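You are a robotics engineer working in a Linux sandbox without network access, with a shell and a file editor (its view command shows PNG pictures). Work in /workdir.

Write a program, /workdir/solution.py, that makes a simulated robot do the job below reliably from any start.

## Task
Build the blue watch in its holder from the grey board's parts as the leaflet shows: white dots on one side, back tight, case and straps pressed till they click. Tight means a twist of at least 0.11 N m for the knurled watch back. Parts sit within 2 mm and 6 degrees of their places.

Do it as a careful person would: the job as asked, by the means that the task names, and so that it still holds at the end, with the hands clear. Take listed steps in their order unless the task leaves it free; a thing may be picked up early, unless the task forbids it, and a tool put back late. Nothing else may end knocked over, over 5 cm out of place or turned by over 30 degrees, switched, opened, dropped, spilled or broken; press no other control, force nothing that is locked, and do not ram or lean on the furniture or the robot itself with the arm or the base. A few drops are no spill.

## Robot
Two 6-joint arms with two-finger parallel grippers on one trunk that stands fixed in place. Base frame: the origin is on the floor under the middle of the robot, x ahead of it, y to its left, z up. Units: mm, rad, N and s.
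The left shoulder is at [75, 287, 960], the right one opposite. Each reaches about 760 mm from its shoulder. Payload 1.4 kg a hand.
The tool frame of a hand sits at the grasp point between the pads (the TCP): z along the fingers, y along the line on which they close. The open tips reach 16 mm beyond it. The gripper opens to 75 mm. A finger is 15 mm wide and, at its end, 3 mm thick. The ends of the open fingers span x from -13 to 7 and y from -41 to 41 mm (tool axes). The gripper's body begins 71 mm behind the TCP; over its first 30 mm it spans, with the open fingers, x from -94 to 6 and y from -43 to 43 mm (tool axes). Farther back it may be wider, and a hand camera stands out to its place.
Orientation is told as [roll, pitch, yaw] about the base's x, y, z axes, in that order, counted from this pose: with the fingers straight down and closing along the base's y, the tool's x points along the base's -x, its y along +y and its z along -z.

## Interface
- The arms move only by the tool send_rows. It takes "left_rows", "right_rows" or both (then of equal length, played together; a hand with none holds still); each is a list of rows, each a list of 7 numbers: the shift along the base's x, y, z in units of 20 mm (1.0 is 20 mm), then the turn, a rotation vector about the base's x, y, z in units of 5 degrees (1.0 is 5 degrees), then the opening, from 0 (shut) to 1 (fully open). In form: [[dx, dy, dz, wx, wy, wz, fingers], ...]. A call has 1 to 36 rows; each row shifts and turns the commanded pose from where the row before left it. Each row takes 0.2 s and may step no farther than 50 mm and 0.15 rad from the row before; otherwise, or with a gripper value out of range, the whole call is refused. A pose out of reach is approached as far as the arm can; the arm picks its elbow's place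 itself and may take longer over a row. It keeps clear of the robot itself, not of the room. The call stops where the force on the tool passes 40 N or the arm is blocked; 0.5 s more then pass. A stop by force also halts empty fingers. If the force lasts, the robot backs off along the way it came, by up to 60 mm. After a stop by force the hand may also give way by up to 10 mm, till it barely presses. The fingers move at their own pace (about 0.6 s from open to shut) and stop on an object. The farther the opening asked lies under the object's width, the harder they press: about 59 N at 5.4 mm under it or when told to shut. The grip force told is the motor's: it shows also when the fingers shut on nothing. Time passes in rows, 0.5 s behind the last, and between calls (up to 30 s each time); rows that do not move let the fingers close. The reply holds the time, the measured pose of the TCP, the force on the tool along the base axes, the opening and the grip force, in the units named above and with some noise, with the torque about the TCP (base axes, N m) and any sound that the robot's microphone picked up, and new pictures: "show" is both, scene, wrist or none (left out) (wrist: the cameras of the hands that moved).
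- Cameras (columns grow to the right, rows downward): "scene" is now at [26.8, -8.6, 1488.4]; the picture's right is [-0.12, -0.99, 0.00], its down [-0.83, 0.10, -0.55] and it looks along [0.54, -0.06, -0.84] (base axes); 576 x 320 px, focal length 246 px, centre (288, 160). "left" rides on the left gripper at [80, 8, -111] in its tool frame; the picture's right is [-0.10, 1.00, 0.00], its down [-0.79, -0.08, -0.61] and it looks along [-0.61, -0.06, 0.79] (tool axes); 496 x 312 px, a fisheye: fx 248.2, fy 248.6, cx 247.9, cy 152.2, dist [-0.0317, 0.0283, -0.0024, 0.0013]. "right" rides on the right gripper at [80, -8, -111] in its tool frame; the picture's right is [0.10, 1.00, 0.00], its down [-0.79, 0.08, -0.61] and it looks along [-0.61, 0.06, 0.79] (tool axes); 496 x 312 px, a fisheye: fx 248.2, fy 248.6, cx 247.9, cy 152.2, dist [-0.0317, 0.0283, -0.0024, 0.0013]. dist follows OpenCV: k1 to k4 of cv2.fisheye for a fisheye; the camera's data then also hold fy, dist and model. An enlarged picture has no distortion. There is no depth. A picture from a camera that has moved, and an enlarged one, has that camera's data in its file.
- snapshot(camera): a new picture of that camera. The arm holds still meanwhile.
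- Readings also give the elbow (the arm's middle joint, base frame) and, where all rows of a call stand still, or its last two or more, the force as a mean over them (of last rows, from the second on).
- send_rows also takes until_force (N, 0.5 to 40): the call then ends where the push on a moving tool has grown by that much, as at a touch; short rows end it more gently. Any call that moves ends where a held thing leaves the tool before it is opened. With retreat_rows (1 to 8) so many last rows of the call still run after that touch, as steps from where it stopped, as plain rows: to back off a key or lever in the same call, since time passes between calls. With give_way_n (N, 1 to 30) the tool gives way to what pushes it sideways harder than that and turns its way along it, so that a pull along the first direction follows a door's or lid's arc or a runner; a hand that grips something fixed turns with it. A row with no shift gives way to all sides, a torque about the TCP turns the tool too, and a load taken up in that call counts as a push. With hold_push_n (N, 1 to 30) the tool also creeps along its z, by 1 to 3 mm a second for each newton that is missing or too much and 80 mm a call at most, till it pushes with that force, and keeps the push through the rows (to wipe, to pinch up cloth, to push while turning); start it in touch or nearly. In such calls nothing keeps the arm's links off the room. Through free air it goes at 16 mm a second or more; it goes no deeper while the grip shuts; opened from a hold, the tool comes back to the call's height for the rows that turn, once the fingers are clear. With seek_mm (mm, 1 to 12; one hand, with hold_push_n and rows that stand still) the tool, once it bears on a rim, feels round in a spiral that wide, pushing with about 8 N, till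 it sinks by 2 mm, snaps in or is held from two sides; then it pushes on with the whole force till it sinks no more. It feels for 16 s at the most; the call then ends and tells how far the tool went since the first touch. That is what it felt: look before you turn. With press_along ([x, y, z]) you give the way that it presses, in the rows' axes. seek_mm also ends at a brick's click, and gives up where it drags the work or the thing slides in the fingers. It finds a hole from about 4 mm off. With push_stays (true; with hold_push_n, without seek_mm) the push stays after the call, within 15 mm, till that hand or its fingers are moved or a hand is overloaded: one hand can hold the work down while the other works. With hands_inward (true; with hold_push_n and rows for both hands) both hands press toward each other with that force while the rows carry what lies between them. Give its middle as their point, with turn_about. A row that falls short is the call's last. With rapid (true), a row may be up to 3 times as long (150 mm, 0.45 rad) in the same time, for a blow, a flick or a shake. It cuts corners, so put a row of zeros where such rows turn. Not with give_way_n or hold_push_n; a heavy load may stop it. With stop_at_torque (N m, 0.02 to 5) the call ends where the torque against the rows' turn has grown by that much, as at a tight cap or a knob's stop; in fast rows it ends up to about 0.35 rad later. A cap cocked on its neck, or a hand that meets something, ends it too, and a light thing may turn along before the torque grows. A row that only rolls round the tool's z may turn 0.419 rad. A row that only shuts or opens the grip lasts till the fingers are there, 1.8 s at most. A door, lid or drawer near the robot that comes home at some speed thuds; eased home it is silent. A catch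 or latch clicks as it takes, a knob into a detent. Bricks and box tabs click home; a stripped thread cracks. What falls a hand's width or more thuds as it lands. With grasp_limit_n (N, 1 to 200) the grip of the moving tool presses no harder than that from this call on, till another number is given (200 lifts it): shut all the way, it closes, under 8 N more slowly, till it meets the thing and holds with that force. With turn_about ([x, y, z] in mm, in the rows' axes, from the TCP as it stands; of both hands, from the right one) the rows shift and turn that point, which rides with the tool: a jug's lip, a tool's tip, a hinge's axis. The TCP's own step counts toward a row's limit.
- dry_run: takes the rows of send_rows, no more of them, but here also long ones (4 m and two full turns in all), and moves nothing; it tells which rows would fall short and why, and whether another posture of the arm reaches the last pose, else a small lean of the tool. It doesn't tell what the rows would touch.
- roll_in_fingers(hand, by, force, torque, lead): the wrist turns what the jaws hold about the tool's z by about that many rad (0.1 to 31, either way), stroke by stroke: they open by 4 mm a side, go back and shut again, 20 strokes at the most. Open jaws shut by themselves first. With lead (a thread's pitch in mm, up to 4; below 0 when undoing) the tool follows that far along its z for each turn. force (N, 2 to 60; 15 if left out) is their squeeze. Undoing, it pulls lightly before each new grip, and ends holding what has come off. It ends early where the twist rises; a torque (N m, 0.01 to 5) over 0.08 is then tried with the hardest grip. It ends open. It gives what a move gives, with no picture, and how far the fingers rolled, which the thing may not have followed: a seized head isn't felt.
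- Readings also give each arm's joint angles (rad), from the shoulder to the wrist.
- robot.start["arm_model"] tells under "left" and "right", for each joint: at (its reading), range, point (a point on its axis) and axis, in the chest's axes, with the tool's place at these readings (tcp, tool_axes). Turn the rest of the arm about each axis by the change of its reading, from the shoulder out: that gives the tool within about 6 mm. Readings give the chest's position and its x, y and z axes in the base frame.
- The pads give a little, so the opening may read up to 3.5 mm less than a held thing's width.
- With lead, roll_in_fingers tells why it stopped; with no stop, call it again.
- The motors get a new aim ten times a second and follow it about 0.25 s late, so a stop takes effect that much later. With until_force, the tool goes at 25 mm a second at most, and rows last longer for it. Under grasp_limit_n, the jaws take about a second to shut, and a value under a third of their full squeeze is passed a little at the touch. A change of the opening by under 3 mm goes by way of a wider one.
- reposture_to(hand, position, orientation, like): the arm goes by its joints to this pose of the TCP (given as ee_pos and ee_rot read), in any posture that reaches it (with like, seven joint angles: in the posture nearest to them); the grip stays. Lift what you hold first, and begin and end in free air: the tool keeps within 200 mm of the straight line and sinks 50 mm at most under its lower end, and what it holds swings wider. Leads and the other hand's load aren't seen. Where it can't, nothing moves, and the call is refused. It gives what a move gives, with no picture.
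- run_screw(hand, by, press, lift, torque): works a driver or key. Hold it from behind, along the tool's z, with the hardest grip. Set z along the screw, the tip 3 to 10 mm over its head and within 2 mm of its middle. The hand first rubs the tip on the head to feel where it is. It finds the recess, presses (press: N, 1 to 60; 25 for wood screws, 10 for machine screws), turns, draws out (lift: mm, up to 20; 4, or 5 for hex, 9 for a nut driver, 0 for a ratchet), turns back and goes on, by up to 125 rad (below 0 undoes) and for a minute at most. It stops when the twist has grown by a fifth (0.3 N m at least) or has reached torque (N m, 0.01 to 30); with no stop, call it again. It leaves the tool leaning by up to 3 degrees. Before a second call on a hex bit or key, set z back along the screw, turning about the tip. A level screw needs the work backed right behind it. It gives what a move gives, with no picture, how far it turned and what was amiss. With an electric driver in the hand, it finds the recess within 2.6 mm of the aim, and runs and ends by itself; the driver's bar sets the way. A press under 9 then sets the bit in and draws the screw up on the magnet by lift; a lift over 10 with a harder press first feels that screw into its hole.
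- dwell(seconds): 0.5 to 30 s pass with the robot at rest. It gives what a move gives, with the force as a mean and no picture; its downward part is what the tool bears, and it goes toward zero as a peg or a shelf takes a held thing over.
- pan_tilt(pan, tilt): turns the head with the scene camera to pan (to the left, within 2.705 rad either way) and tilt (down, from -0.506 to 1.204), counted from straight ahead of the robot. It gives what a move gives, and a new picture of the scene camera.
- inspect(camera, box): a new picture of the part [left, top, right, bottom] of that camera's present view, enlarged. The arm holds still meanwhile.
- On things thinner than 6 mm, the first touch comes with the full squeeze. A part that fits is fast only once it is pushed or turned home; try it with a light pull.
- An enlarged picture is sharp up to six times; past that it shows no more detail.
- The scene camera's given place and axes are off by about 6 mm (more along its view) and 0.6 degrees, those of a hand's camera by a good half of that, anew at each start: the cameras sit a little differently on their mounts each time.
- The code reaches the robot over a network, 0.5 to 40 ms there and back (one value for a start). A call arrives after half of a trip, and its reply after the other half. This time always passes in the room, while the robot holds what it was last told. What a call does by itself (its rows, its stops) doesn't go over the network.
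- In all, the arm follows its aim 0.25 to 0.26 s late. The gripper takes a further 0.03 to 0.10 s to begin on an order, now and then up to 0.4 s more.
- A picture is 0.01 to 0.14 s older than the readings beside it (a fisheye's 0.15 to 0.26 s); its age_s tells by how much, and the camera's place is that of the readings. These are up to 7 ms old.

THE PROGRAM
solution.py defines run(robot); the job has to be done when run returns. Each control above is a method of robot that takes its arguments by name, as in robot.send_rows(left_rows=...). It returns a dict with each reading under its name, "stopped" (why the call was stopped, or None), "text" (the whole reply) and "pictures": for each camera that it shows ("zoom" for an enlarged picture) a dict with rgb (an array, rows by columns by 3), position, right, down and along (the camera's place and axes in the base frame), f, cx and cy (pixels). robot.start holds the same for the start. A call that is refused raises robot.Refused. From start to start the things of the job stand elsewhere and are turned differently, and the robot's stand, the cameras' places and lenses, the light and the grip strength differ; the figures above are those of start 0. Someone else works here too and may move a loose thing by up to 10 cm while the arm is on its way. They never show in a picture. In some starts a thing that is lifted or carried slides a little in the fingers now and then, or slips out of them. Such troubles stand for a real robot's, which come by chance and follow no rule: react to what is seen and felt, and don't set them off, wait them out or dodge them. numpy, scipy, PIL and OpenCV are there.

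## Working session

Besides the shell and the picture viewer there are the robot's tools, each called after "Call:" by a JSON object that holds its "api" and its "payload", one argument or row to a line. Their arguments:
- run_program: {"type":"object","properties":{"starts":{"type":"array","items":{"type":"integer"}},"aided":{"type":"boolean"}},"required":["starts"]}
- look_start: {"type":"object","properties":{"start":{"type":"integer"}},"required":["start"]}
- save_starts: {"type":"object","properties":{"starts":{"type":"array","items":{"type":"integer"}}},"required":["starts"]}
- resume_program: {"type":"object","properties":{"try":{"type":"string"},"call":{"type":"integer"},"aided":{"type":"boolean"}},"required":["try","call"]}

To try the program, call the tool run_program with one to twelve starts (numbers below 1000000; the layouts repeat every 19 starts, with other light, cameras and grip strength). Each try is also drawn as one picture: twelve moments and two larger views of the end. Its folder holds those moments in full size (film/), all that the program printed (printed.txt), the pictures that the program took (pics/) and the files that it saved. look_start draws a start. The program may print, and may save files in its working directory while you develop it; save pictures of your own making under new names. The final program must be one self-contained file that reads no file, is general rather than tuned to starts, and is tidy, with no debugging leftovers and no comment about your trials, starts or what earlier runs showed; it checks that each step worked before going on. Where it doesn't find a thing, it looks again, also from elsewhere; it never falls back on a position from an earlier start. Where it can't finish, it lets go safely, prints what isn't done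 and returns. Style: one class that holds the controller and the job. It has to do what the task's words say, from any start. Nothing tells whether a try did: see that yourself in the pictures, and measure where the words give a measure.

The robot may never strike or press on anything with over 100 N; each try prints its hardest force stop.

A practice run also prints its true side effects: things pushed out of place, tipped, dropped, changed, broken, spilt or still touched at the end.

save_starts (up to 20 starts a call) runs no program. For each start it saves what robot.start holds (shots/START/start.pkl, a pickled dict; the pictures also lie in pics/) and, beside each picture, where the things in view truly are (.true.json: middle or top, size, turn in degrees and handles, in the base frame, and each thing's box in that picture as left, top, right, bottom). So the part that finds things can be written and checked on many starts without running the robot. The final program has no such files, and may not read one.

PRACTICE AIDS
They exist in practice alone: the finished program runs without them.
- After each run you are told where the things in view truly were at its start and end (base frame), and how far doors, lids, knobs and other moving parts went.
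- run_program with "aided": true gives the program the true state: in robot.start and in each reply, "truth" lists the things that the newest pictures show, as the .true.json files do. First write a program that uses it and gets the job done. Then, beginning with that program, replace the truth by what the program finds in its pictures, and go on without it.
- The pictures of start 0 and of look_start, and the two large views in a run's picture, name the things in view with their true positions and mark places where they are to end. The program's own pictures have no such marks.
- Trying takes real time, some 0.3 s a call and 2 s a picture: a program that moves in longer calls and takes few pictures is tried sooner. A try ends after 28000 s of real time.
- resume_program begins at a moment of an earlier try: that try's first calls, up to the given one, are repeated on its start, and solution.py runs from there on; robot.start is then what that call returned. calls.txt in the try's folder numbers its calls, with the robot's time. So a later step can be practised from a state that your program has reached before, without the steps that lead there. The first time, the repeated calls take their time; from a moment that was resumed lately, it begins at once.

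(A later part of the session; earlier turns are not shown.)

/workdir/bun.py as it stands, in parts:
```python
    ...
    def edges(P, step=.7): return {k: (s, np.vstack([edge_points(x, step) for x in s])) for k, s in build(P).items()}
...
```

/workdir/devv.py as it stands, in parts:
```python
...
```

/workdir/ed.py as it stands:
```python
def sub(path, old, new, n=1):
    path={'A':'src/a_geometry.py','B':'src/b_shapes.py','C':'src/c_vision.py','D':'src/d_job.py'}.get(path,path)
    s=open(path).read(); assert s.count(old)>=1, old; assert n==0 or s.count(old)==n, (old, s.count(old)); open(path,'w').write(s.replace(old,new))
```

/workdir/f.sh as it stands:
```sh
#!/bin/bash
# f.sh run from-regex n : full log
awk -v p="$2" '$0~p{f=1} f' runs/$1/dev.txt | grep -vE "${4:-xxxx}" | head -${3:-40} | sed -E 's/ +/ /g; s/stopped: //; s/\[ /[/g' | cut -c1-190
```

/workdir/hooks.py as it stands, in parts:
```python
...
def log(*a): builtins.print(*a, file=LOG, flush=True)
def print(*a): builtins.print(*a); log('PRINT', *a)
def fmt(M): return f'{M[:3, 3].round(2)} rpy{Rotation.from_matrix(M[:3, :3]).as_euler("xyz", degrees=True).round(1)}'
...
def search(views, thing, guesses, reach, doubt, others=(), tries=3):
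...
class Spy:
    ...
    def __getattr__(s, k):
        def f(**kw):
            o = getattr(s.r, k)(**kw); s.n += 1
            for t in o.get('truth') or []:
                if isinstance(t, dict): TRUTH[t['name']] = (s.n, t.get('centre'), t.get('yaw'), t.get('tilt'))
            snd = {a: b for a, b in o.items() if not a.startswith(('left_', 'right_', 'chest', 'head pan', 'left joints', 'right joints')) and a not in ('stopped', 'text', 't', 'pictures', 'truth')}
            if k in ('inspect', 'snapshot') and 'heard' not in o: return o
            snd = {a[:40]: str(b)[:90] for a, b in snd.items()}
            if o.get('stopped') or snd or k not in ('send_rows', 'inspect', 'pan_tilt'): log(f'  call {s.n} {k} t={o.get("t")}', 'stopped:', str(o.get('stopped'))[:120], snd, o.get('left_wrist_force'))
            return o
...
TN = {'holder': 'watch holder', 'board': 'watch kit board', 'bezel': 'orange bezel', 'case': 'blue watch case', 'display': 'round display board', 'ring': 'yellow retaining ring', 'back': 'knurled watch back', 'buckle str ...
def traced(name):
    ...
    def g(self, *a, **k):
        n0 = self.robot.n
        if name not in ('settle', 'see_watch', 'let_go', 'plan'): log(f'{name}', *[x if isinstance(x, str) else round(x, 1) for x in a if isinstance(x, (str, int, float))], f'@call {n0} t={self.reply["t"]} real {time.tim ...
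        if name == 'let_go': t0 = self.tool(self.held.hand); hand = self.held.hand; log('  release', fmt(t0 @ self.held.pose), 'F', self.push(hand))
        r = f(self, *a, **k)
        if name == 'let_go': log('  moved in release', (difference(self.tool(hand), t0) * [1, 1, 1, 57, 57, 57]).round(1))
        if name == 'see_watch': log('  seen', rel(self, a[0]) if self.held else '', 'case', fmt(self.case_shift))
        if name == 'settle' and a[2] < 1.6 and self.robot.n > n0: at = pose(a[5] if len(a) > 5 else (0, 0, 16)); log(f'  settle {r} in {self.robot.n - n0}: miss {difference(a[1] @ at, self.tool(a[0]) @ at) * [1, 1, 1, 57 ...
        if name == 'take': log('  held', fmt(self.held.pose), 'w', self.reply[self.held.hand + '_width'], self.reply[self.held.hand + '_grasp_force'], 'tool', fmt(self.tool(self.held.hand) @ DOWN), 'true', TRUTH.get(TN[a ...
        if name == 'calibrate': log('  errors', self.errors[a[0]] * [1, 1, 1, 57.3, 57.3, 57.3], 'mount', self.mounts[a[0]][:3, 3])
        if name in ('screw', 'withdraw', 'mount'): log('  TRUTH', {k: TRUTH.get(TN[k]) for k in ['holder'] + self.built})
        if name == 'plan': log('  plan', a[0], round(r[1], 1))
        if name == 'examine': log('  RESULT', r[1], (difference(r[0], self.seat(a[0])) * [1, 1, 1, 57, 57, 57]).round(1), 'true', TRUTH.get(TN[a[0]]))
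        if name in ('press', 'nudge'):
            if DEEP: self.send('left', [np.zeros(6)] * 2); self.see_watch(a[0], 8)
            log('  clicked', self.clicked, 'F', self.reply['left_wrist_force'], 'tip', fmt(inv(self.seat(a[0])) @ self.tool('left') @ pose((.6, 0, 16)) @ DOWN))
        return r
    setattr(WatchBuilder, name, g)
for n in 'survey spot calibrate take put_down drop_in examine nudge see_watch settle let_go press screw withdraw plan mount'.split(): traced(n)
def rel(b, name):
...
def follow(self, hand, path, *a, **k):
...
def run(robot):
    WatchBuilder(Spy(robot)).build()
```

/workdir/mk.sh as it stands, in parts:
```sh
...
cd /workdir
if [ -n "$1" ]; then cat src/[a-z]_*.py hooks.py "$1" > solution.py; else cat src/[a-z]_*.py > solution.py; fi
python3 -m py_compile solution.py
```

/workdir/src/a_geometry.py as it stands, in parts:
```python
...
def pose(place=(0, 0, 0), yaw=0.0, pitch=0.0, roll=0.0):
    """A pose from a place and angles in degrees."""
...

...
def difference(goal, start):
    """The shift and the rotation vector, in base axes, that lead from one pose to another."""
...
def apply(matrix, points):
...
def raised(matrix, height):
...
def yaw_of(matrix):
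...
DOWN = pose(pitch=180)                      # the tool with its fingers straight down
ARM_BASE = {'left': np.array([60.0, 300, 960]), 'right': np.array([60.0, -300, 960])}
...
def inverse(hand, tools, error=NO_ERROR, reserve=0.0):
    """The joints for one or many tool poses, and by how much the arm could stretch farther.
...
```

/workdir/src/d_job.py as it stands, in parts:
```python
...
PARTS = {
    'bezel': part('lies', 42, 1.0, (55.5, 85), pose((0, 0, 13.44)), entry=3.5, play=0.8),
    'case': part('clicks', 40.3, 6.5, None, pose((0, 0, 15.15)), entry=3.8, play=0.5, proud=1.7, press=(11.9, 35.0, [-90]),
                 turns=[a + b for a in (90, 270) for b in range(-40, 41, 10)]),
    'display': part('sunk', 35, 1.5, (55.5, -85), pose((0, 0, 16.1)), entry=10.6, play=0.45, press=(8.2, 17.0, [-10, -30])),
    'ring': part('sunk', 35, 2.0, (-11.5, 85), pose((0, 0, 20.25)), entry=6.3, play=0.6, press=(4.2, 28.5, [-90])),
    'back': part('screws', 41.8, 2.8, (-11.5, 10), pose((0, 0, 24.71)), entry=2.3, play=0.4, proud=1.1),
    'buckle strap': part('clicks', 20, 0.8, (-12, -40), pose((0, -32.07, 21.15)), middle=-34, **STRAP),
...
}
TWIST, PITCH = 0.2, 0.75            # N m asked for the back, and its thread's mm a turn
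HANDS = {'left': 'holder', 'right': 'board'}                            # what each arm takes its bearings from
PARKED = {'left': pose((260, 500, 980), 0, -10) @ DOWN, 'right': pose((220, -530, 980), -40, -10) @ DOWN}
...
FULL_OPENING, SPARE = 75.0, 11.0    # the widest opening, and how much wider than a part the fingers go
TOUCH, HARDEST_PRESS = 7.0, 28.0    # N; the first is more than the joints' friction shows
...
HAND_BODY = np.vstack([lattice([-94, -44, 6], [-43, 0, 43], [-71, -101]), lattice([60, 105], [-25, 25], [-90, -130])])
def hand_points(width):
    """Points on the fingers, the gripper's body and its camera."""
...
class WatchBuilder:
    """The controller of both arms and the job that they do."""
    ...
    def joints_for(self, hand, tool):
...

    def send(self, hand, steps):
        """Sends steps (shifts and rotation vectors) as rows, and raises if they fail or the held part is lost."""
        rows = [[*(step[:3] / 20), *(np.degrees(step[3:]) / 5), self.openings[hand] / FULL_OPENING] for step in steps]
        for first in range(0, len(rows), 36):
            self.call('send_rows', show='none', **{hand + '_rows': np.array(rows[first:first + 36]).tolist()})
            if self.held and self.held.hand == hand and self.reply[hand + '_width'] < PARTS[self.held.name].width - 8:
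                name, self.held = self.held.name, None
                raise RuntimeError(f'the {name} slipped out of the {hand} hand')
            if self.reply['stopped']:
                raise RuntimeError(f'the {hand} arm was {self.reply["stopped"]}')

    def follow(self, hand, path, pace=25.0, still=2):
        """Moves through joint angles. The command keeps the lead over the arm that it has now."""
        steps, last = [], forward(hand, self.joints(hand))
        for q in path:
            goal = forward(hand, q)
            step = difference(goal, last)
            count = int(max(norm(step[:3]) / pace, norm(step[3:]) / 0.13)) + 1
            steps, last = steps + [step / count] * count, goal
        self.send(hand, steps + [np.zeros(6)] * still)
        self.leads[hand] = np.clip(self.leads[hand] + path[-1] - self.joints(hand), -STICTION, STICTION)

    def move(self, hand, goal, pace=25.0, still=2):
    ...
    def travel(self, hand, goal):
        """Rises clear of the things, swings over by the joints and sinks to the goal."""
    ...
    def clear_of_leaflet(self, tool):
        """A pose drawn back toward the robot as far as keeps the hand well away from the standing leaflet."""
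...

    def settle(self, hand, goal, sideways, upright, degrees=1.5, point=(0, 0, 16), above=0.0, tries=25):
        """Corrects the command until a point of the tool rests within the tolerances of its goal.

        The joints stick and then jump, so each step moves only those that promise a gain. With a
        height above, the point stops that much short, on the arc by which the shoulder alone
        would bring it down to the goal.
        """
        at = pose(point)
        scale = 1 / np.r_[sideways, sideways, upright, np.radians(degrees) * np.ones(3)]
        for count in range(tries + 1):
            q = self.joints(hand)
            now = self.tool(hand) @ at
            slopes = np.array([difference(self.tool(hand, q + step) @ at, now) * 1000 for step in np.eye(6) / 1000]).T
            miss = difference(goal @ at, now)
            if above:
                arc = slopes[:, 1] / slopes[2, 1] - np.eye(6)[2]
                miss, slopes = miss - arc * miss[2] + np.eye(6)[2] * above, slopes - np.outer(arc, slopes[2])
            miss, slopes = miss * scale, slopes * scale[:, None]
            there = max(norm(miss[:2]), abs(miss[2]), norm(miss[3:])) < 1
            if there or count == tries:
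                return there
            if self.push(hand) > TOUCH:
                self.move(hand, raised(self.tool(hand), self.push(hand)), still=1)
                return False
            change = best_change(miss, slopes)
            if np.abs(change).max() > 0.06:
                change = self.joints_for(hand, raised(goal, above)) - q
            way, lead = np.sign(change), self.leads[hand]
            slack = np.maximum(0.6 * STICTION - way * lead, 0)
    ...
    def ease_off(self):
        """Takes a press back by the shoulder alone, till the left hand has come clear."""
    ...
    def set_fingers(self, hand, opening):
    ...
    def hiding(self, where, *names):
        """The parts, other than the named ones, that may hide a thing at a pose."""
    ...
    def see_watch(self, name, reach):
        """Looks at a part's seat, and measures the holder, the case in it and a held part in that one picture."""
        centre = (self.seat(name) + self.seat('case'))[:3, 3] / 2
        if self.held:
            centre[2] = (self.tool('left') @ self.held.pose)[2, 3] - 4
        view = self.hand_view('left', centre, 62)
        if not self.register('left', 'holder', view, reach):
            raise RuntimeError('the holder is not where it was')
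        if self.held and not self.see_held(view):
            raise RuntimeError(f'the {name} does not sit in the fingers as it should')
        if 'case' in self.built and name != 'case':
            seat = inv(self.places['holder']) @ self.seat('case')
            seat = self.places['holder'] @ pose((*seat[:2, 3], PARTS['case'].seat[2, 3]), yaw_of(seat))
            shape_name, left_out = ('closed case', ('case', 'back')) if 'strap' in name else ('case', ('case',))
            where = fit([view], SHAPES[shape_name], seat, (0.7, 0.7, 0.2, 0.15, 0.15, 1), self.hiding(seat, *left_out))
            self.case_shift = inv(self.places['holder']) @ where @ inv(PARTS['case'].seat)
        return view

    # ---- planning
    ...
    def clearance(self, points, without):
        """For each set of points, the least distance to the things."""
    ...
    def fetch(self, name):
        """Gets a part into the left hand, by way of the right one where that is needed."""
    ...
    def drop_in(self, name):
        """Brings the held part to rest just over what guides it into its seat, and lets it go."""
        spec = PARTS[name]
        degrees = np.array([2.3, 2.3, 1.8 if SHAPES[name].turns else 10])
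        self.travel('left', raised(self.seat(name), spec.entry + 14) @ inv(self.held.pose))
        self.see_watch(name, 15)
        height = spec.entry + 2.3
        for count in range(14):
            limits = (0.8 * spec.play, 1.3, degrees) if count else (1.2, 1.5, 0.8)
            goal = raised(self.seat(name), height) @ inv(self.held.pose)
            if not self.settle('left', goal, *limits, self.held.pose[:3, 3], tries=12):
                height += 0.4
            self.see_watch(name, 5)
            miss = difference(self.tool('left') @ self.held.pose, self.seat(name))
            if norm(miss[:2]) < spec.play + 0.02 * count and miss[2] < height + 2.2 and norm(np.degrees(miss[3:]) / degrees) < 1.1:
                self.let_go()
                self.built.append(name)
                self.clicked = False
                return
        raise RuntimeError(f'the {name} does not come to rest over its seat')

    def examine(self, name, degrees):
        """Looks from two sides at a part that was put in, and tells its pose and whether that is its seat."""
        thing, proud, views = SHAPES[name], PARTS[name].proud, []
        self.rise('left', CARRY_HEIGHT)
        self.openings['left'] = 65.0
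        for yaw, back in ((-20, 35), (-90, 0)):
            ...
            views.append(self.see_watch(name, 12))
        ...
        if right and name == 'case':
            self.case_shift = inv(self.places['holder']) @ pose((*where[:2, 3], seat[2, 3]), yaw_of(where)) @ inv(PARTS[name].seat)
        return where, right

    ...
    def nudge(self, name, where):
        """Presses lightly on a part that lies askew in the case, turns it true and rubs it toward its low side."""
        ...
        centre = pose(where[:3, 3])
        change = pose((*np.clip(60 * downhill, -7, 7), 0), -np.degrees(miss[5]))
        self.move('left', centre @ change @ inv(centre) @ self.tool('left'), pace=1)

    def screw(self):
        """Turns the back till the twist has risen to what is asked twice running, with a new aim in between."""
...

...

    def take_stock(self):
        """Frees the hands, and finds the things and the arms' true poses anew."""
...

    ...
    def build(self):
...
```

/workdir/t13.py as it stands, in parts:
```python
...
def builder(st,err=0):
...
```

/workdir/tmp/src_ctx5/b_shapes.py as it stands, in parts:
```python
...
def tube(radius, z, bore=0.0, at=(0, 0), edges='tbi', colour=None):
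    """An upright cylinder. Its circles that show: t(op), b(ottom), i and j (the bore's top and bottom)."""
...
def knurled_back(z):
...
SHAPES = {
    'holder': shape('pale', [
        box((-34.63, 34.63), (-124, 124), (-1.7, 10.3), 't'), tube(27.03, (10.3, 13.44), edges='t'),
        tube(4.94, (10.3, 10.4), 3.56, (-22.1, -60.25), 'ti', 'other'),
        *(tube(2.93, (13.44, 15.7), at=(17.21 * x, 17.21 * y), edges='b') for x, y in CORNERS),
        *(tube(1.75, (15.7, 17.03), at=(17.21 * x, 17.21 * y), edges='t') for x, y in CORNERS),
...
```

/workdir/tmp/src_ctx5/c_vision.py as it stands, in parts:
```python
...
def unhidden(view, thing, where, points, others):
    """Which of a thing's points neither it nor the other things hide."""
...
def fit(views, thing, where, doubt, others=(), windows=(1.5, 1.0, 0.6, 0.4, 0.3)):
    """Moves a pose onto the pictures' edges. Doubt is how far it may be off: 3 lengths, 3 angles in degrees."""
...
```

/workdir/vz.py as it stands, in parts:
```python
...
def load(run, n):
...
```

```bash
cd /workdir && python3 - <<'E'
import pickle, numpy as np, cv2
ims=[]
for n in (110,116,117,118,122,125,129,131):
    d=pickle.load(open(f'runs/037_start16/v/{n:03}.pkl','rb')); im=d['image']
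    im=np.clip(255*(im/255.)**.7,0,255).astype('u1')
    c=im[60:496,80:416].copy(); c=cv2.resize(c,None,fx=1.15,fy=1.15,interpolation=cv2.INTER_CUBIC); cv2.putText(c,str(n),(5,20),0,.7,(255,0,0),2); ims.append(c)
m=np.vstack([np.hstack(ims[i:i+4]) for i in range(0,8,4)]); cv2.imwrite('/tmp/m.png',m[:,:,::-1])
E
./f.sh 037_start16 'drop_in holed' 70 'search|  fingers' | cut -c1-150
```

```text
drop_in holed strap @call 938 t=1673.3 real 1746
 seen [0.85 -0.43 26.45 0.34 -2.07 0.19] case [-0.24 -0.27 0.07] rpy[-0. -0. -0.4]
 settle False in 12: miss [-1.2 0.62 0.09 -0.04 0.48 0.18] F 3.2
 seen [1.61 1.28 6.65 0.27 -1.16 -0.33] case [-0.29 -1.56 0.13] rpy[-0. -0. -0.4]
 settle False in 12: miss [-0.05 -0.6 1.55 0.15 0.82 -0.58] F 0.0
 seen [0.96 0.38 5.12 0.73 -0.88 0.52] case [-0.13 -1.79 0.01] rpy[0. 0. -0.4]
 settle False in 12: miss [0.54 0.96 0.05 0.15 0.87 -0.43] F 0.0
 seen [-0.61 1.13 7.9 0.11 -1.02 0.39] case [-0.29 -1.71 0.03] rpy[-0. -0. -0.4]
 settle False in 12: miss [-0.27 0.23 -1.01 0.33 0.76 1.04] F 0.8
 seen [0.09 -0.78 9.76 -0.75 -0.7 -0.91] case [-0.38 -1.68 0.03] rpy[-0. -0. -0.4]
 settle True in 5: miss [-0.23 -0.16 -0.05 0.31 0.77 0.21] F 0.8
 seen [0.3 -0.59 8.43 -0. -1.29 -0.09] case [-0.05 -1.47 -0.05] rpy[0. -0. -0.4]
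 settle True in 6: miss [-0.16 0.21 0.07 -0.19 1.4 -0.83] F 0.7
 seen [0.07 -0.86 8.54 0.17 -1.92 0.79] case [-0.08 -2.35 0.08] rpy[0. 0. -0.4]
 settle False in 12: miss [-0.57 -0.69 0.72 -1.28 0.94 0.72] F -0.4
 seen [1.11 0.2 7.42 1.95 -1.1 -0.95] case [0.08 -2.44 -0.01] rpy[0. -0. -0.5]
 settle True in 8: miss [-0.08 -0.16 1.17 -0.22 -0.19 0.58] F -0.9
 seen [-0.68 1.46 8.26 -0.28 -0.33 -0.74] case [-0.47 -2.83 0.03] rpy[0. -0. -0.5]
 settle True in 7: miss [-0.18 0.04 -0.19 0.99 0.61 1.06] F 0.1
 seen [0.39 1.04 9.43 -1.18 -1.17 -0.88] case [-0.52 -2.99 0.01] rpy[0. -0. -0.5]
 settle True in 1: miss [0.19 0.05 -0.44 1.2 1.19 0.26] F -0.9
 seen [-0.15 -1.08 7.35 -1.73 -0.62 -0.17] case [-0.47 -2.15 -0.08] rpy[0. -0. -0.5]
 settle True in 7: miss [0.27 0.02 0.11 0.75 -0.66 -0.12] F 0.1
 seen [-0.65 -1.93 8.11 -0.35 1.04 0.11] case [-0.43 -2.31 0. ] rpy[0. -0. -0.5]
 settle False in 12: miss [0.03 -0.77 1.31 -0.47 -0.88 0.79] F 0.3
 seen [0.27 0.64 7.74 0.69 1.09 -0.79] case [-0.22 -1.88 -0.07] rpy[0. 0. -0.5]
 settle False in 12: miss [0.33 0.23 1.46 -0.34 -1.17 -0.01] F 0.5
 seen [-0.25 0.32 7.94 -0.26 1.22 -0.05] case [-0.18 -2.12 -0.02] rpy[0. 0. -0.5]
 release [412.33 34.77 811.22] rpy[0.2 -1.2 179.4] F 0.5
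 moved in release [0.1 0.2 0.2 0. 0. 0.2]
examine holed strap 5 @call 1075 t=1810.1 real 2010
 seen case [-0.01 -0.87 -0.06] rpy[0. -0.1 -0.6]
 seen case [0.13 -1.02 0.01] rpy[0. 0. -0.8]
 RESULT True [-0.3 0. 1.6 -0.9 -0.1 0.8] true (1087, [411.0, 88.0, 806.0], -91.0, 1)
press holed strap 1.4 28.0 @call 1087 t=1827.4 real 2036
 seen case [0.28 -1.05 -0.04] rpy[0. 0. -0.8]
 settle True in 3: miss [-1.41 1.02 -3.15 -0.73 0.6 0.05] F 0.3
 seen case [0.07 -1.85 0.07] rpy[0. -0. -0.8]
 call 1099 send_rows t=1847.2 None {'heard': 'snap'} [1.4, -0.7, 0.1]
 settle True in 5: miss [-0.7 0.18 -2.92 -0.61 0.84 0.75] F -0.9
 clicked True F [1.3, -0.1, -0.9] tip [-0.71 -2.33 8.73] rpy[0.8 0.6 89.2]
 TRUTH {'holder': (1104, [410.0, 10.0, 793.0], -90.0, 0), 'bezel': (1104, [409.0, 10.0, 798.0], 177.0, 0), 'case': (1104, [409.0, 10.0, 803.0], -91.0,
withdraw @call 1104 t=1852.1 real 2062
 TRUTH {'holder': (1105, [410.0, 10.0, 793.0], -90.0, 0), 'bezel': (1107, [409.0, 10.0, 798.0], 177.0, 0), 'case': (1107, [409.0, 10.0, 803.0], -91.0,
PRINT The watch is built.
```

View /tmp/m.png

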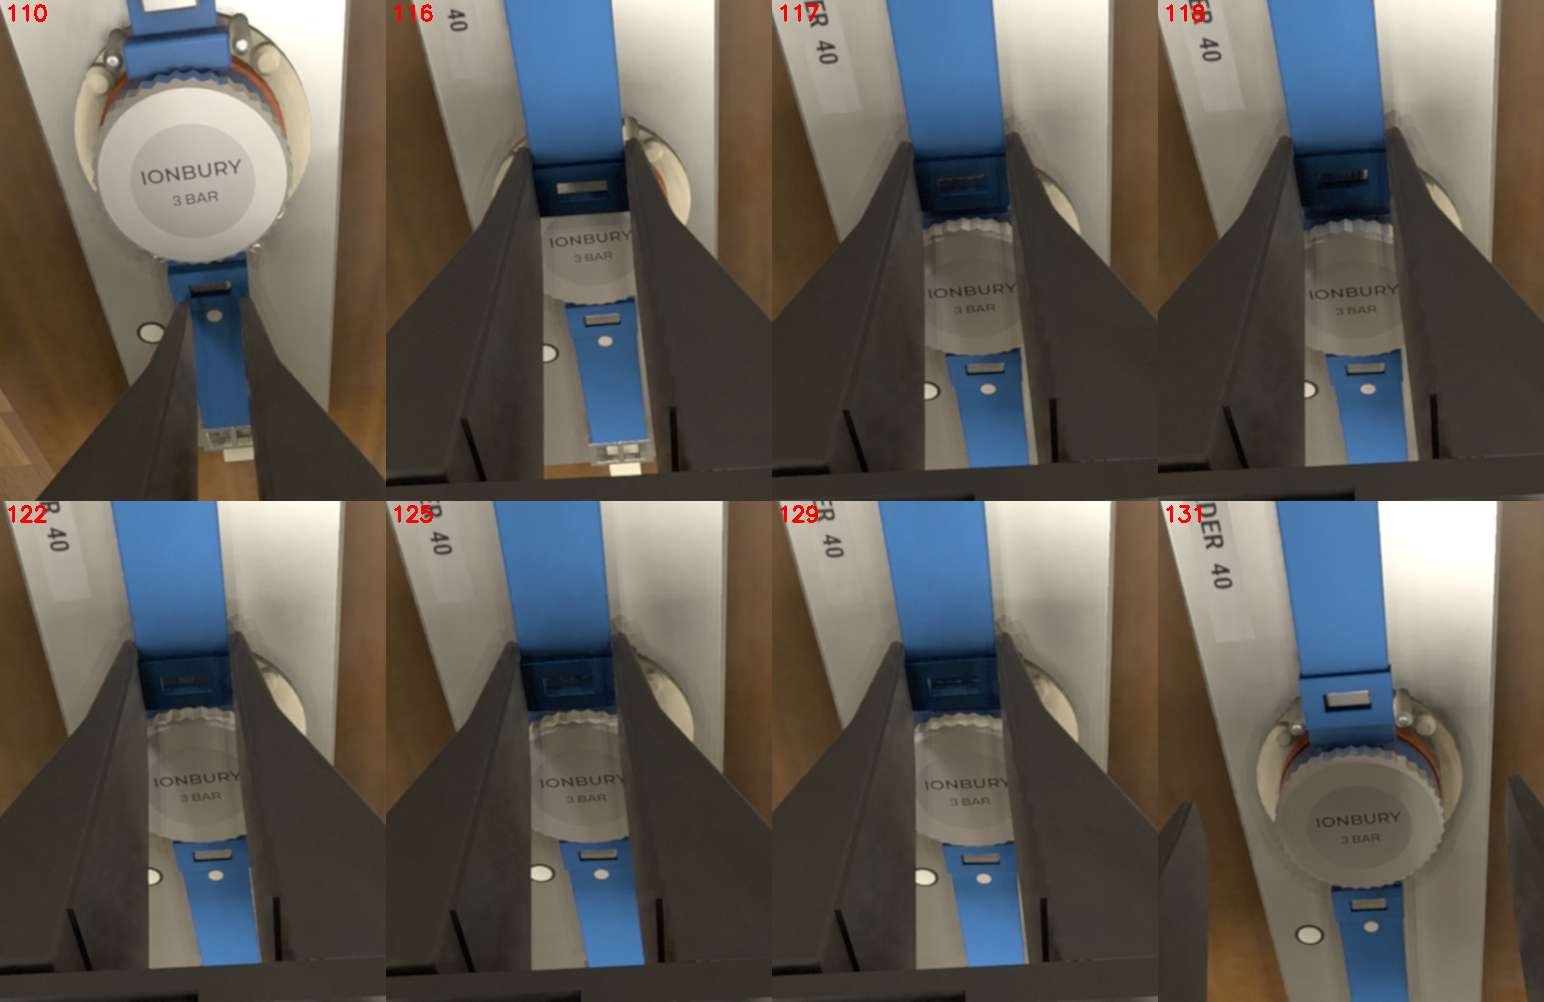

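```bash
cd /workdir && cat > t15.py <<'E'
from vz import *
exec(open('src/d_job.py').read())
run=sys.argv[1]; lo,hi=int(sys.argv[2]),int(sys.argv[3]); ref=None
for n in range(lo,hi):
    v,rec=load(run,n); r=rec[0]
    held=[q for q in rec[1:] if q['name']!='holder' and len(q['guesses'])==1 and q['reach']==2.5]
    if not held: continue
    h=held[-1]; inc=inv(h['camera'])@h['where']
    if ref is None or n==lo+1: ref=inc
    d=inv(ref)@inc
    H=r['guesses'][len(r['guesses'])//2]; dh=inv(H)@r['where']
    print(n,'held',d[:3,3].round(2),Rotation.from_matrix(d[:3,:3]).as_euler('xyz',degrees=True).round(1),round(h['score'],2),'| holder moved',dh[:3,3].round(2),Rotation.from_matrix(dh[:3,:3]).as_euler('xyz',degrees=True).round(1),round(r['score'],2))
E
python3 t15.py 037_start16 116 130; python3 t15.py 037_start16 104 107;  python3 t15.py 037_start16 84 92; python3 vz.py 037_start16 122 60 60 440 496 1.9
```

```text
116 held [0. 0. 0.] [ 0.  0. -0.] 2.05 | holder moved [ 0.53  0.72 -4.99] [0.1 1.2 0.5] 2.02
117 held [ 0.  0. -0.] [-0.  0.  0.] 1.91 | holder moved [-0.35 -0.52  0.69] [-0.2  0.1  0. ] 2.0
118 held [ 0.03 -0.1  -0.24] [-1.   0.1 -0.2] 1.9 | holder moved [-1.1   0.62  0.52] [ 0.1 -0.1 -0.1] 1.89
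119 held [-0.02 -0.09 -0.24] [-1.1  0.1 -0.2] 1.92 | holder moved [ 0.21 -2.3  -0.03] [-0.2  0.2  0.1] 2.01
120 held [-0.03 -0.09  0.04] [-0.7 -0.  -0.1] 2.02 | holder moved [ 0.17  0.59 -0.32] [ 0.1  0.1 -0.1] 1.93
121 held [-0.06 -0.06  0.28] [-0.5  0.4 -0.1] 2.0 | holder moved [-0.48  0.19  0.85] [-0.7  0.1 -0.1] 1.94
122 held [-0.11 -0.06  0.44] [-0.3  0.7 -0.1] 2.02 | holder moved [0.08 1.44 0.12] [-0.2  0.2  0.1] 1.84
123 held [-0.06 -0.12  0.15] [-0.7  0.7 -0.2] 1.9 | holder moved [-0.76  0.5   0.41] [-0.3  0.1  0.2] 2.0
124 held [-0.09 -0.15  0.34] [-0.6  0.9 -0.2] 1.92 | holder moved [ 1.3  -0.63 -0.54] [0.5 0.3 0.2] 1.99
125 held [-0.14 -0.13  0.63] [-0.3  1.1 -0.2] 1.96 | holder moved [-0.38 -1.03  0.14] [-0.1  0.3 -0.2] 1.97
126 held [-0.16 -0.13  0.64] [-0.2  1.1 -0.1] 1.98 | holder moved [0.18 0.42 1.97] [ 0.4 -0.6 -0. ] 1.96
127 held [-0.08 -0.19  0.27] [-0.8  0.9 -0.2] 2.03 | holder moved [0.31 2.21 0.24] [ 0.2 -0.2 -0.1] 1.94
128 held [-0.06 -0.19  0.26] [-0.8  1.  -0.3] 1.89 | holder moved [-0.43 -0.43  0.15] [-0.3 -0.3 -0.1] 2.01
129 held [-0.1  -0.15  0.51] [-0.4  1.2 -0.2] 1.95 | holder moved [ 0.1  -0.22  0.07] [ 0.2 -0.2  0.1] 2.0
104 held [0. 0. 0.] [0. 0. 0.] 1.9 | holder moved [ 1.91  0.3  -1.09] [ 0.4 -0.7 -0.2] 2.24
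105 held [0. 0. 0.] [ 0.  0. -0.] 1.9 | holder moved [-0.1  -0.35  0.25] [-0.  -0.1 -0. ] 2.15
106 held [-0.02 -0.27 -0.14] [-0.  -0.2  0.1] 1.88 | holder moved [-0.65 -0.4  -0.01] [-0.1  0.1  0.1] 2.05
84 held [ 0.  0. -0.] [0. 0. 0.] 1.66 | holder moved [-0.18 -0.25  0.28] [ 0.2  0.2 -0.1] 2.27
85 held [-0. -0.  0.] [ 0.  0. -0.] 1.55 | holder moved [1.6  1.51 0.07] [-0.  -0.4  0.4] 2.25
86 held [0.   0.01 0.  ] [-0. -0. -0.] 1.59 | holder moved [-0.06  0.09  0.14] [-0.  0.  0.] 2.25
87 held [0.05 0.22 0.26] [ 0.1 -0.1  0. ] 1.61 | holder moved [-0.19 -0.21  0.1 ] [-0. -0.  0.] 2.25
88 held [0.02 0.38 0.38] [ 0.4 -0.1  0. ] 1.61 | holder moved [-0.32 -0.57  0.2 ] [-0.1 -0.1 -0.1] 2.25
89 held [-0.01  0.34  0.35] [ 0.5 -0.   0. ] 1.59 | holder moved [-0.01 -0.07  0.18] [ 0.  -0.  -0.1] 2.25
90 held [0.03 0.2  0.25] [ 0.  -0.1 -0. ] 1.58 | holder moved [0.18 0.17 0.09] [-0.1  0.1  0.2] 2.26
91 held [0.   0.13 0.17] [-0.  -0.1 -0. ] 1.59 | holder moved [-0.65 -0.6  -0.24] [ 0.1  0.1 -0.1] 2.24
```

View /tmp/m.png

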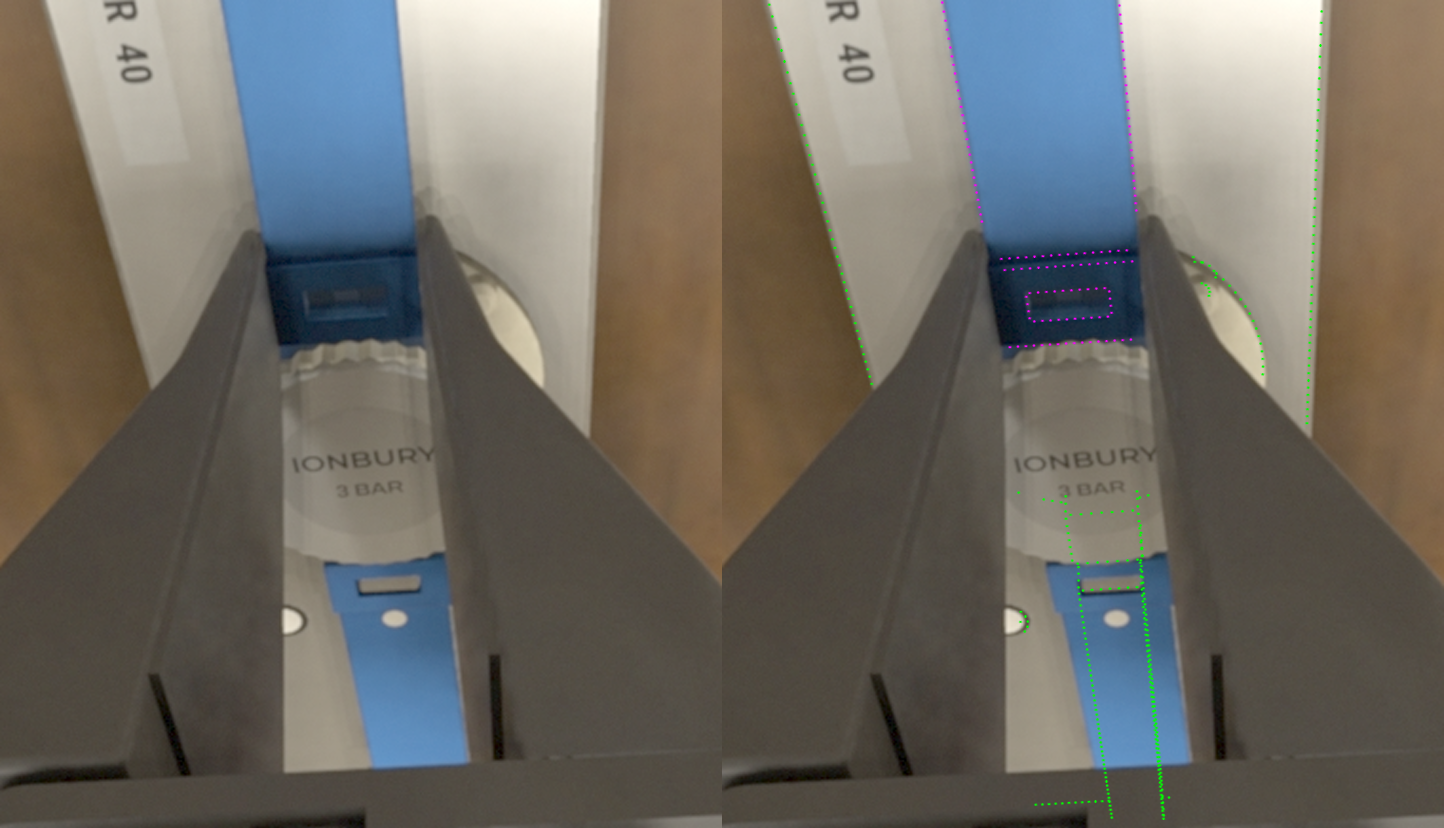

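```bash
cd /workdir && python3 - <<'E'
from ed import sub
sub('B', """def knurled_back(z):
    return [tube(18, (z, z + 2.4), edges=''), tube(20.68, (z + 2.56, z + 6.09), edges='tb'),
            tube(19.52, (z + 6.09, z + 7), edges='t'), tube(12.95, (z + 7, z + 7.01), edges='t')]
""", """def knurled_back(z, colour=None):
    return [tube(18, (z, z + 2.4), edges='', colour=colour), tube(20.68, (z + 2.56, z + 6.09), edges='tb', colour=colour),
            tube(19.52, (z + 6.09, z + 7), edges='t', colour=colour), tube(12.95, (z + 7, z + 7.01), edges='t', colour=colour)]
""")
sub('B', "CASE + knurled_back(9.56))", "CASE + knurled_back(9.56, 'other'))")
E
cat > t16.py <<'E'
from vz import *
exec(open('src/d_job.py').read())
def outline(view, pieces, frame, others):
    rows=[]
    for k,(thing,where) in enumerate(pieces):
        e=thing.edges[unhidden(view,thing,where,thing.edges[:,:3],pieces[:k]+pieces[k+1:]+others)]
        M=inv(frame)@where; rows.append(np.c_[apply(M,e[:,:3]),e[:,3:]@M[:3,:3].T])
    return SimpleNamespace(solids=[],edges=np.vstack(rows),paints=[],size=70)
run=sys.argv[1]; lo,hi=int(sys.argv[2]),int(sys.argv[3]); shift=pose((float(sys.argv[4]),float(sys.argv[5]),0),float(sys.argv[6])); last=None; R={}
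for n in range(lo,hi):
    v,rec=load(run,n); r=rec[0]
    held=[q for q in rec[1:] if q['name']!='holder' and len(q['guesses'])==1 and q['reach']==2.5]
    if not held: continue
    h=held[-1]; H=r['guesses'][len(r['guesses'])//2]; C=r['camera']; v.camera=C1=H@inv(r['where'])@C
    HP=[(SHAPES[h['name']],h['where'])]; seat=H@shift@PARTS['case'].seat
    strap='strap' in h['name']
    pieces=[(SHAPES['closed case' if strap else 'case'],seat)]+([(SHAPES['buckle strap'],H@shift@PARTS['buckle strap'].seat)] if h['name']=='holed strap' else [])
    hid=[(SHAPES[k],w) for k,w in r['others'] if k in ('bezel',) or (not strap and k not in ('case',h['name']))]
    est={'holder':H}
    w,s=search([v],pieces[0][0],[seat],3,(1.5,1.5,.2,.15,.15,1),HP+pieces[1:]+hid,1); est['case']=w@inv(seat)@H
    o=outline(v,pieces,seat,HP+hid); w,s2=search([v],o,[seat],3,(1.5,1.5,.2,.15,.15,1),(),1); est['watch']=w@inv(seat)@H
    o=outline(v,pieces+[(SHAPES['holder'],H)],H,HP+hid); w,s3=search([v],o,[H],3,(3,3,3,2,2,2),(),1); est['all']=w
    line=f'{n} {s:.2f} {s2:.2f} {s3:.2f}'; cur={}
    for k,e in est.items():
        cam=H@inv(e)@C1; cur[k]=cam; P=inv(C1)@h['where']
        m=difference(cam@P,H@shift@PARTS[h['name']].seat); line+=f' | {k} {m[:3].round(2)}'
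        if last: R.setdefault(k,[]).append(difference(cam@P,last[0][k]@inv(last[1])@C@P)*[1,1,1,57,57,57])
    last=cur,C1; print(line)
for k in R: print(k,np.sqrt((np.array(R[k][1:])**2).mean(0)))
E
python3 t16.py 037_start16 116 130 -.1 .2 -.4; grep -n "drop_in holed" -A3 runs/035_start1/dev.txt | cut -c1-100;  grep -n "examine holed" -A2 runs/035_start1/dev.txt | cut -c1-100; grep -n "drop_in buckle" -A3 runs/035_start1/dev.txt | cut -c1-100;  grep -n "examine buckle" -A2 runs/035_start1/dev.txt | cut -c1-100
```

```text
116 0.76 0.78 0.81 | holder [ 0.71 -0.9  26.52] | case [ 0.81 -0.27 26.54] | watch [ 1.59 -0.24 26.5 ] | all [ 1.14 -0.19 26.49]
117 1.46 0.59 0.66 | holder [ 1.41 -0.48  6.78] | case [1.59 1.42 6.76] | watch [1.78 1.42 6.77] | all [1.6  1.09 6.51]
118 1.50 0.54 0.63 | holder [ 0.92 -1.61  5.14] | case [0.78 2.4  5.09] | watch [1.09 2.41 5.1 ] | all [0.85 2.16 5.06]
119 0.62 0.59 0.63 | holder [-0.77 -0.77  7.91] | case [-0.58  1.11  7.9 ] | watch [0.4  1.17 7.91] | all [-0.53  0.87  7.69]
120 0.64 0.67 0.68 | holder [-0.17 -2.65  9.77] | case [ 0.14 -0.79  9.76] | watch [ 0.91 -0.76  9.78] | all [ 0.19 -1.05  9.51]
121 0.56 0.55 0.55 | holder [ 0.38 -2.26  8.4 ] | case [ 0.24 -0.6   8.41] | watch [ 1.4  -0.66  8.4 ] | all [-0.42 -0.59  8.63]
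122 0.54 0.55 0.56 | holder [ 0.12 -3.41  8.62] | case [ 0.06 -0.69  8.62] | watch [ 1.37 -0.81  8.61] | all [-0.73 -0.83  8.76]
123 0.47 0.50 0.56 | holder [ 1.33 -2.45  7.41] | case [1.02 0.23 7.42] | watch [2.09 0.02 7.4 ] | all [0.52 0.58 7.79]
124 0.54 0.53 0.58 | holder [-1.02 -1.59  8.3 ] | case [-0.58  1.54  8.31] | watch [0.67 1.57 8.31] | all [-0.39  1.45  7.84]
125 0.53 0.59 0.66 | holder [ 0.01 -2.15  9.45] | case [0.49 1.07 9.45] | watch [1.01 1.11 9.46] | all [0.76 1.08 9.15]
126 0.53 0.59 0.69 | holder [-0.48 -3.43  7.28] | case [-0.11 -1.22  7.27] | watch [ 0.6  -1.25  7.28] | all [ 0.35 -0.61  7.1 ]
127 0.55 0.61 0.69 | holder [-0.94 -4.44  8.13] | case [-0.61 -1.89  8.13] | watch [ 0.03 -1.97  8.13] | all [-0.27 -1.4   7.99]
128 0.49 0.52 0.62 | holder [ 0.19 -1.45  7.69] | case [0.2  0.58 7.69] | watch [1.13 0.39 7.69] | all [0.35 0.89 7.68]
129 0.52 0.52 0.64 | holder [-0.29 -2.02  7.94] | case [-0.22  0.37  7.97] | watch [0.61 0.21 7.96] | all [-0.06 -0.47  7.64]
holder [0.6  1.11 0.69 0.31 0.26 0.11]
case [0.35 1.   0.7  0.3  0.25 0.08]
watch [0.46 1.06 0.7  0.27 0.26 0.65]
all [0.44 0.92 0.66 0.43 1.51 0.42]
906:drop_in holed strap @call 1724 t=2504.0
907-   [237] search holder n=3 r=15 score 1.83 [405.13 152.3  781.3 ] rpy[-0.5  0.6  0.3] moved [-0.
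908-   [237] search holed strap n=1 r=2.5 score 1.99 [406.33 189.41 826.65] rpy[ -2.2  -0.4 179.3] m
909-  seen [ 0.15  3.12 23.59  2.22  0.35 -0.62] case [ 0.06 -0.61 -0.01] rpy[ 0.   0.  -0.5]
924:examine holed strap @call 1752 t=2538.1
925-   [241] search holder n=3 r=12 score 1.80 [404.62 153.57 781.85] rpy[0.6 1.4 0.7] moved [-1.43 
926-  seen  case [ 0.07 -0.83  0.02] rpy[-0.  -0.1 -0.6]
839:drop_in buckle strap @call 1578 t=2299.8
840-   [221] search holder n=3 r=15 score 1.81 [405.59 155.79 777.52] rpy[-0.2  1.6  0.6] moved [-0.
841-   [221] search buckle strap n=1 r=2.5 score 1.91 [405.99 120.15 826.91] rpy[ 1.2 -1.6  0.7] mov
842-  seen [-0.55 -1.32 23.73  1.2  -1.55 -0.49] case [-0.2  -1.3   0.12] rpy[ 0.  -0.   0.8]
865:examine buckle strap @call 1617 t=2339.6
866-   [227] search holder n=3 r=12 score 1.83 [404.93 154.15 785.03] rpy[ 1.3 -1.2  0.2] moved [-1.
867-  seen  case [-0.26 -0.6   0.08] rpy[ 0.  -0.1 -1.2]
```

```bash
cd /workdir && cp -r src tmp/src_ctx6 && python3 - <<'E'
from ed import sub
sub('D', """entry=2.3, play=0.4, proud=1.1),""", """entry=3.6, play=0.45, proud=1.1,
                 press=(7.0, 24.0, [-90])),""")
sub('D', """TWIST, PITCH = 0.2, 0.75            # N m asked for the back, and its thread's mm a turn
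""", """TWIST = 0.18                        # N m asked for the back
STROKE, STROKE_LEAN = 190, -15      # of the hand on the back; this lean puts the wrist right over it
""")
sub('D', """    def send(self, hand, steps):
        \"\"\"Sends steps (shifts and rotation vectors) as rows, and raises if they fail or the held part is lost.\"\"\"
""", """    def send(self, hand, steps, **feeling):
        \"\"\"Sends steps (shifts and rotation vectors) as rows, and raises if they fail or the held part is lost.\"\"\"
""")
sub('D', """show='none', **{hand + '_rows': np.array(rows[first:first + 36]).tolist()})""", """show='none', **{hand + '_rows': np.array(rows[first:first + 36]).tolist()}, **feeling)""")
sub('D', """            if self.reply['stopped']:
                raise""", """            if self.reply['stopped'] and not feeling:
                raise""")
sub('D', """    def follow(self, hand, path, pace=25.0, still=2):""", """    def follow(self, hand, path, pace=25.0, still=2, **feeling):""")
sub('D', """        self.send(hand, steps + [np.zeros(6)] * still)""", """        self.send(hand, steps + [np.zeros(6)] * still, **feeling)""")
sub('D', """above=0.0, tries=25):""", """above=0.0, floor=0.0, tries=25):""")
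sub('D', """        would bring it down to the goal.
""", """        would bring it down to the goal. Where the point dips under a floor, it is left there.
""")
sub('D', """            if there or count == tries:
""", """            if there or count == tries or count and now[2, 3] < floor:
""")
sub('D', """            seat = inv(self.places['holder']) @ self.seat('case')
            seat = self.places['holder'] @ pose((*seat[:2, 3], PARTS['case'].seat[2, 3]), yaw_of(seat))
            shape_name, left_out = ('closed case', ('case', 'back')) if 'strap' in name else ('case', ('case',))
            where = fit([view], SHAPES[shape_name], seat, (0.7, 0.7, 0.2, 0.15, 0.15, 1), self.hiding(seat, *left_out))
            self.case_shift = inv(self.places['holder']) @ where @ inv(PARTS['case'].seat)
        return view
""", """            self.see_case(view, closed='strap' in name)
        return view

    def see_case(self, view, closed):
        \"\"\"Measures how the case lies in the holder, where it has some play.\"\"\"
        seat = self.places['holder'] @ PARTS['case'].seat
        thing, left_out = (SHAPES['closed case'], ('case', 'back')) if closed else (SHAPES['case'], ('case',))
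        where, score = search([view], thing, [seat], 3 if closed else 2, (1, 1, 0.2, 0.15, 0.15, 1), self.hiding(seat, *left_out), 1)
        if score < 0.7 and self.reply['left_width'] > 45:
            raise RuntimeError('the case has left its seat')
        self.note_case(where)

    def note_case(self, where):
        shift = inv(self.places['holder']) @ where
        self.case_shift = pose((*shift[:2, 3], 0), yaw_of(shift))
""")
sub('D', """            self.case_shift = inv(self.places['holder']) @ pose((*where[:2, 3], seat[2, 3]), yaw_of(where)) @ inv(PARTS[name].seat)
""", """            self.note_case(where)
""")
sub('D', """        height = spec.entry + 2.3
        for count in range(14):
            limits = (0.8 * spec.play, 1.3, degrees) if count else (1.2, 1.5, 0.8)
            goal = raised(self.seat(name), height) @ inv(self.held.pose)
            if not self.settle('left', goal, *limits, self.held.pose[:3, 3], tries=12):
                height += 0.4
            self.see_watch(name, 5)
            miss = difference(self.tool('left') @ self.held.pose, self.seat(name))
            if norm(miss[:2]) < spec.play + 0.02 * count and miss[2] < height + 2.2 and norm(np.degrees(miss[3:]) / degrees) < 1.1:
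""", """        height = spec.entry + 2.3
        catching = self.seat(name)[2, 3] + spec.entry if spec.kind == 'screws' else 0.0    # a thread takes hold down there
        for count in range(16):
            play = spec.play + 0.04 * count
            limits = (0.8 * play, 1.3, degrees) if count else (1.2, 1.5, 0.8)
            goal = raised(self.seat(name), height if count else height + 1) @ inv(self.held.pose)
            self.settle('left', goal, *limits, self.held.pose[:3, 3], floor=catching, tries=12)
            if (self.tool('left') @ self.held.pose)[2, 3] > goal[2, 3] + 40:
                height += 0.4
            self.see_watch(name, 5)
            where = self.tool('left') @ self.held.pose
            miss = difference(where, self.seat(name))
            aimed = norm(miss[:2]) < play and miss[2] < height + 2.2 and norm(np.degrees(miss[3:]) / degrees) < 1.1
            if aimed or where[2, 3] < catching and norm(miss[:2]) < 1.2:
""")
sub('D', """            self.settle('left', goal, *limits, self.held.pose[:3, 3], floor=catching, tries=12)
            if (self.tool('left') @ self.held.pose)[2, 3] > goal[2, 3] + 40:
                height += 0.4
""", """            if not self.settle('left', goal, *limits, self.held.pose[:3, 3], floor=catching, tries=12):
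                height = min(height + 0.4, spec.entry + 3.5)
""")
s=open('src/d_job.py').read()
a=s.index("    def screw(self):"); b=s.index("    def take_stock(self):")
s=s[:a]+'''    def stroke(self):
        """Grips the back and turns it, bearing down on it, till the twist rises; tells the angle turned."""
        bearing = np.degrees(np.arctan2(*(self.seat('back')[:3, 3] - ARM_BASE['left'])[1::-1]))
        tool = pose((0, 0, 3.6), bearing + STROKE / 2 - yaw_of(self.seat('back')), STROKE_LEAN) @ DOWN @ pose((-1.5, 0, -16))
        self.openings['left'] = PARTS['back'].width + SPARE
        self.travel('left', raised(self.seat('back') @ tool, 14))
        self.see_watch('back', 12)
        self.settle('left', raised(self.seat('back') @ tool, 3), 1, 1.5)
        self.see_watch('back', 5)
        self.settle('left', self.seat('back') @ tool, 0.7, 0.8, 1.0)
        self.set_fingers('left', 0.0)
        start, centre = self.tool('left'), pose(self.seat('back')[:3, 3])
        gripped = abs(self.reply['left_width'] - PARTS['back'].width + 1.5) < 3
        if gripped:
            path = [self.joints_for('left', centre @ pose(yaw=-turn) @ inv(centre) @ start) for turn in np.linspace(0, STROKE, 34)]
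            self.follow('left', path, still=1, hold_push_n=3, press_along=[0, 0, -1], stop_at_torque=TWIST)
        turned, stop = (yaw_of(start @ inv(self.tool('left'))) + 60) % 360 - 60, str(self.reply['stopped'])
        self.openings['left'] = PARTS['back'].width + SPARE
        self.move('left', raised(self.tool('left'), 20), pace=5)
        if not gripped:
            raise RuntimeError('the left hand missed the back')
        return turned if 'torque' in stop else STROKE

    def screw(self):
        """Turns the back till one stroke has ended by the twist and the next hardly turns it any more."""
        last = STROKE
        for _ in range(8):
            turned = self.stroke()
            if turned < 30 and last < STROKE:
                return
            last = turned
        raise RuntimeError('the back does not get tight')

    def mount(self, name):
        """Does one step of the leaflet, going on from where an earlier attempt at it ended."""
        kind, tight = PARTS[name].kind, False
        for count in range(7):
            if name not in self.built:
                self.fetch(name)
                self.drop_in(name)
            if kind == 'clicks' and self.clicked:
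                return
            where, right = self.examine(name, 2.2 + 0.7 * count if kind == 'sunk' else 5)
            miss = difference(where, self.seat(name))
            if right and kind == 'clicks':
                self.press(name, PARTS[name].proud, HARDEST_PRESS)
                self.ease_off()
            elif right and kind == 'screws' and not (tight and miss[2] < 0.7):
                self.screw()
                tight = True
            elif right:
                return
            elif kind in ('sunk', 'screws') and norm(miss[:2]) < 6:
                self.nudge(name, where)
                self.ease_off()
            else:
                self.built.remove(name)
                self.places[name] = where
        raise RuntimeError(f'the {name} does not go home')

'''+s[b:]
open('src/d_job.py','w').write(s)
sub('D', "change = pose((*np.clip(60 * downhill, -7, 7), 0), -np.degrees(miss[5]))", "change = pose((*np.clip(60 * downhill - miss[:2], -7, 7), 0), -np.degrees(miss[5]))")
sub('hooks.py', "        if name in ('screw', 'withdraw', 'mount'):", "        if name == 'stroke': log('  turned', round(r), {k: TRUTH.get(TN[k], [0])[1:] for k in ('holder', 'case', 'display', 'back')})\n        if name in ('screw', 'withdraw', 'mount'):")
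sub('hooks.py', "press screw withdraw", "press screw stroke withdraw")
sub('hooks.py', "def print(*a): builtins.print(*a); log('PRINT', *a)", """MISHAPS = [0, 3]; LIMIT = [2500]
class Abort(Exception): pass
def print(*a):
    builtins.print(*a); log('PRINT', *a); MISHAPS[0] += a[0].startswith('Looking')
    if MISHAPS[0] >= MISHAPS[1]: raise Abort""")
sub('hooks.py', "            for t in o.get('truth') or []:", "            if (o.get('t') or 0) > LIMIT[0]: raise Abort\n            for t in o.get('truth') or []:")
sub('hooks.py', "            if o.get('stopped') or snd or k not in", "            if 'stop_at_torque' in kw: log('  twist', o['left_ft_torque'], o['left_width'], o['left_grasp_force'])\n            if o.get('stopped') or snd or k not in")
sub('hooks.py', "    WatchBuilder(Spy(robot)).build()", "    try: WatchBuilder(Spy(robot)).build()\n    except Abort: builtins.print('dev abort'); log('ABORT')")
E
./mk.sh x0.py
python3 - <<'E'
import os; os.chdir('/workdir')
from t13 import *
for st in (0,4,12):
    b=builder(st); S=b.seat('back'); bearing=np.degrees(np.arctan2(*(S[:3,3]-ARM_BASE['left'])[1::-1]))
    tool=S@pose((0,0,3.6),bearing+STROKE/2-yaw_of(S),STROKE_LEAN)@DOWN@pose((-1.5,0,-16)); c=pose(S[:3,3])
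    for turn in (0,45,95,145,190):
        T=c@pose(yaw=-turn)@inv(c)@tool; q,sp=inverse('left',T); print(st,turn,q.round(2),sp.round(), b.clearance(apply(T,hand_points(42))[None,-len(HAND_BODY):],()).round(), (b.clear_of_leaflet(raised(T,50))-raised(T,50))[0,3].round(1),(yaw_of(tool @ inv(T)) + 60) % 360 - 60)
E
```

```text
0 0 [-0.34  0.7   1.47  0.99  0.26  1.67] 95.0 [inf] 0.0 0.0
0 45 [-0.34  0.64  1.58  0.75  0.2   0.86] 111.0 [inf] 0.0 45.0
0 95 [-0.34  0.62  1.63  0.63  0.    0.  ] 119.0 [inf] 0.0 95.0
0 145 [-0.33  0.64  1.58  0.75 -0.2  -0.86] 111.0 [inf] 0.0 145.0
0 190 [-0.33  0.7   1.47  0.99 -0.26 -1.67] 95.0 [inf] 0.0 190.0
4 0 [-0.26  0.48  1.83  0.85  0.26  1.67] 155.0 [inf] 0.0 0.0
4 45 [-0.26  0.43  1.92  0.62  0.2   0.86] 171.0 [inf] 0.0 45.0
4 95 [-0.25  0.41  1.96  0.51 -0.   -0.  ] 179.0 [inf] 0.0 95.0
4 145 [-0.24  0.43  1.92  0.62 -0.2  -0.86] 171.0 [inf] 0.0 145.0
4 190 [-0.24  0.48  1.83  0.85 -0.26 -1.67] 155.0 [inf] 0.0 190.0
12 0 [-0.63  1.02  0.89  1.25  0.26  1.67] 27.0 [inf] 0.0 0.0
12 45 [-0.63  0.93  1.07  0.97  0.2   0.86] 44.0 [inf] 0.0 45.0
12 95 [-0.63  0.89  1.14  0.84 -0.   -0.  ] 51.0 [inf] 0.0 95.0
12 145 [-0.62  0.93  1.07  0.97 -0.2  -0.86] 44.0 [inf] 0.0 145.0
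12 190 [-0.62  1.02  0.89  1.25 -0.26 -1.67] 27.0 [inf] 0.0 190.0
```

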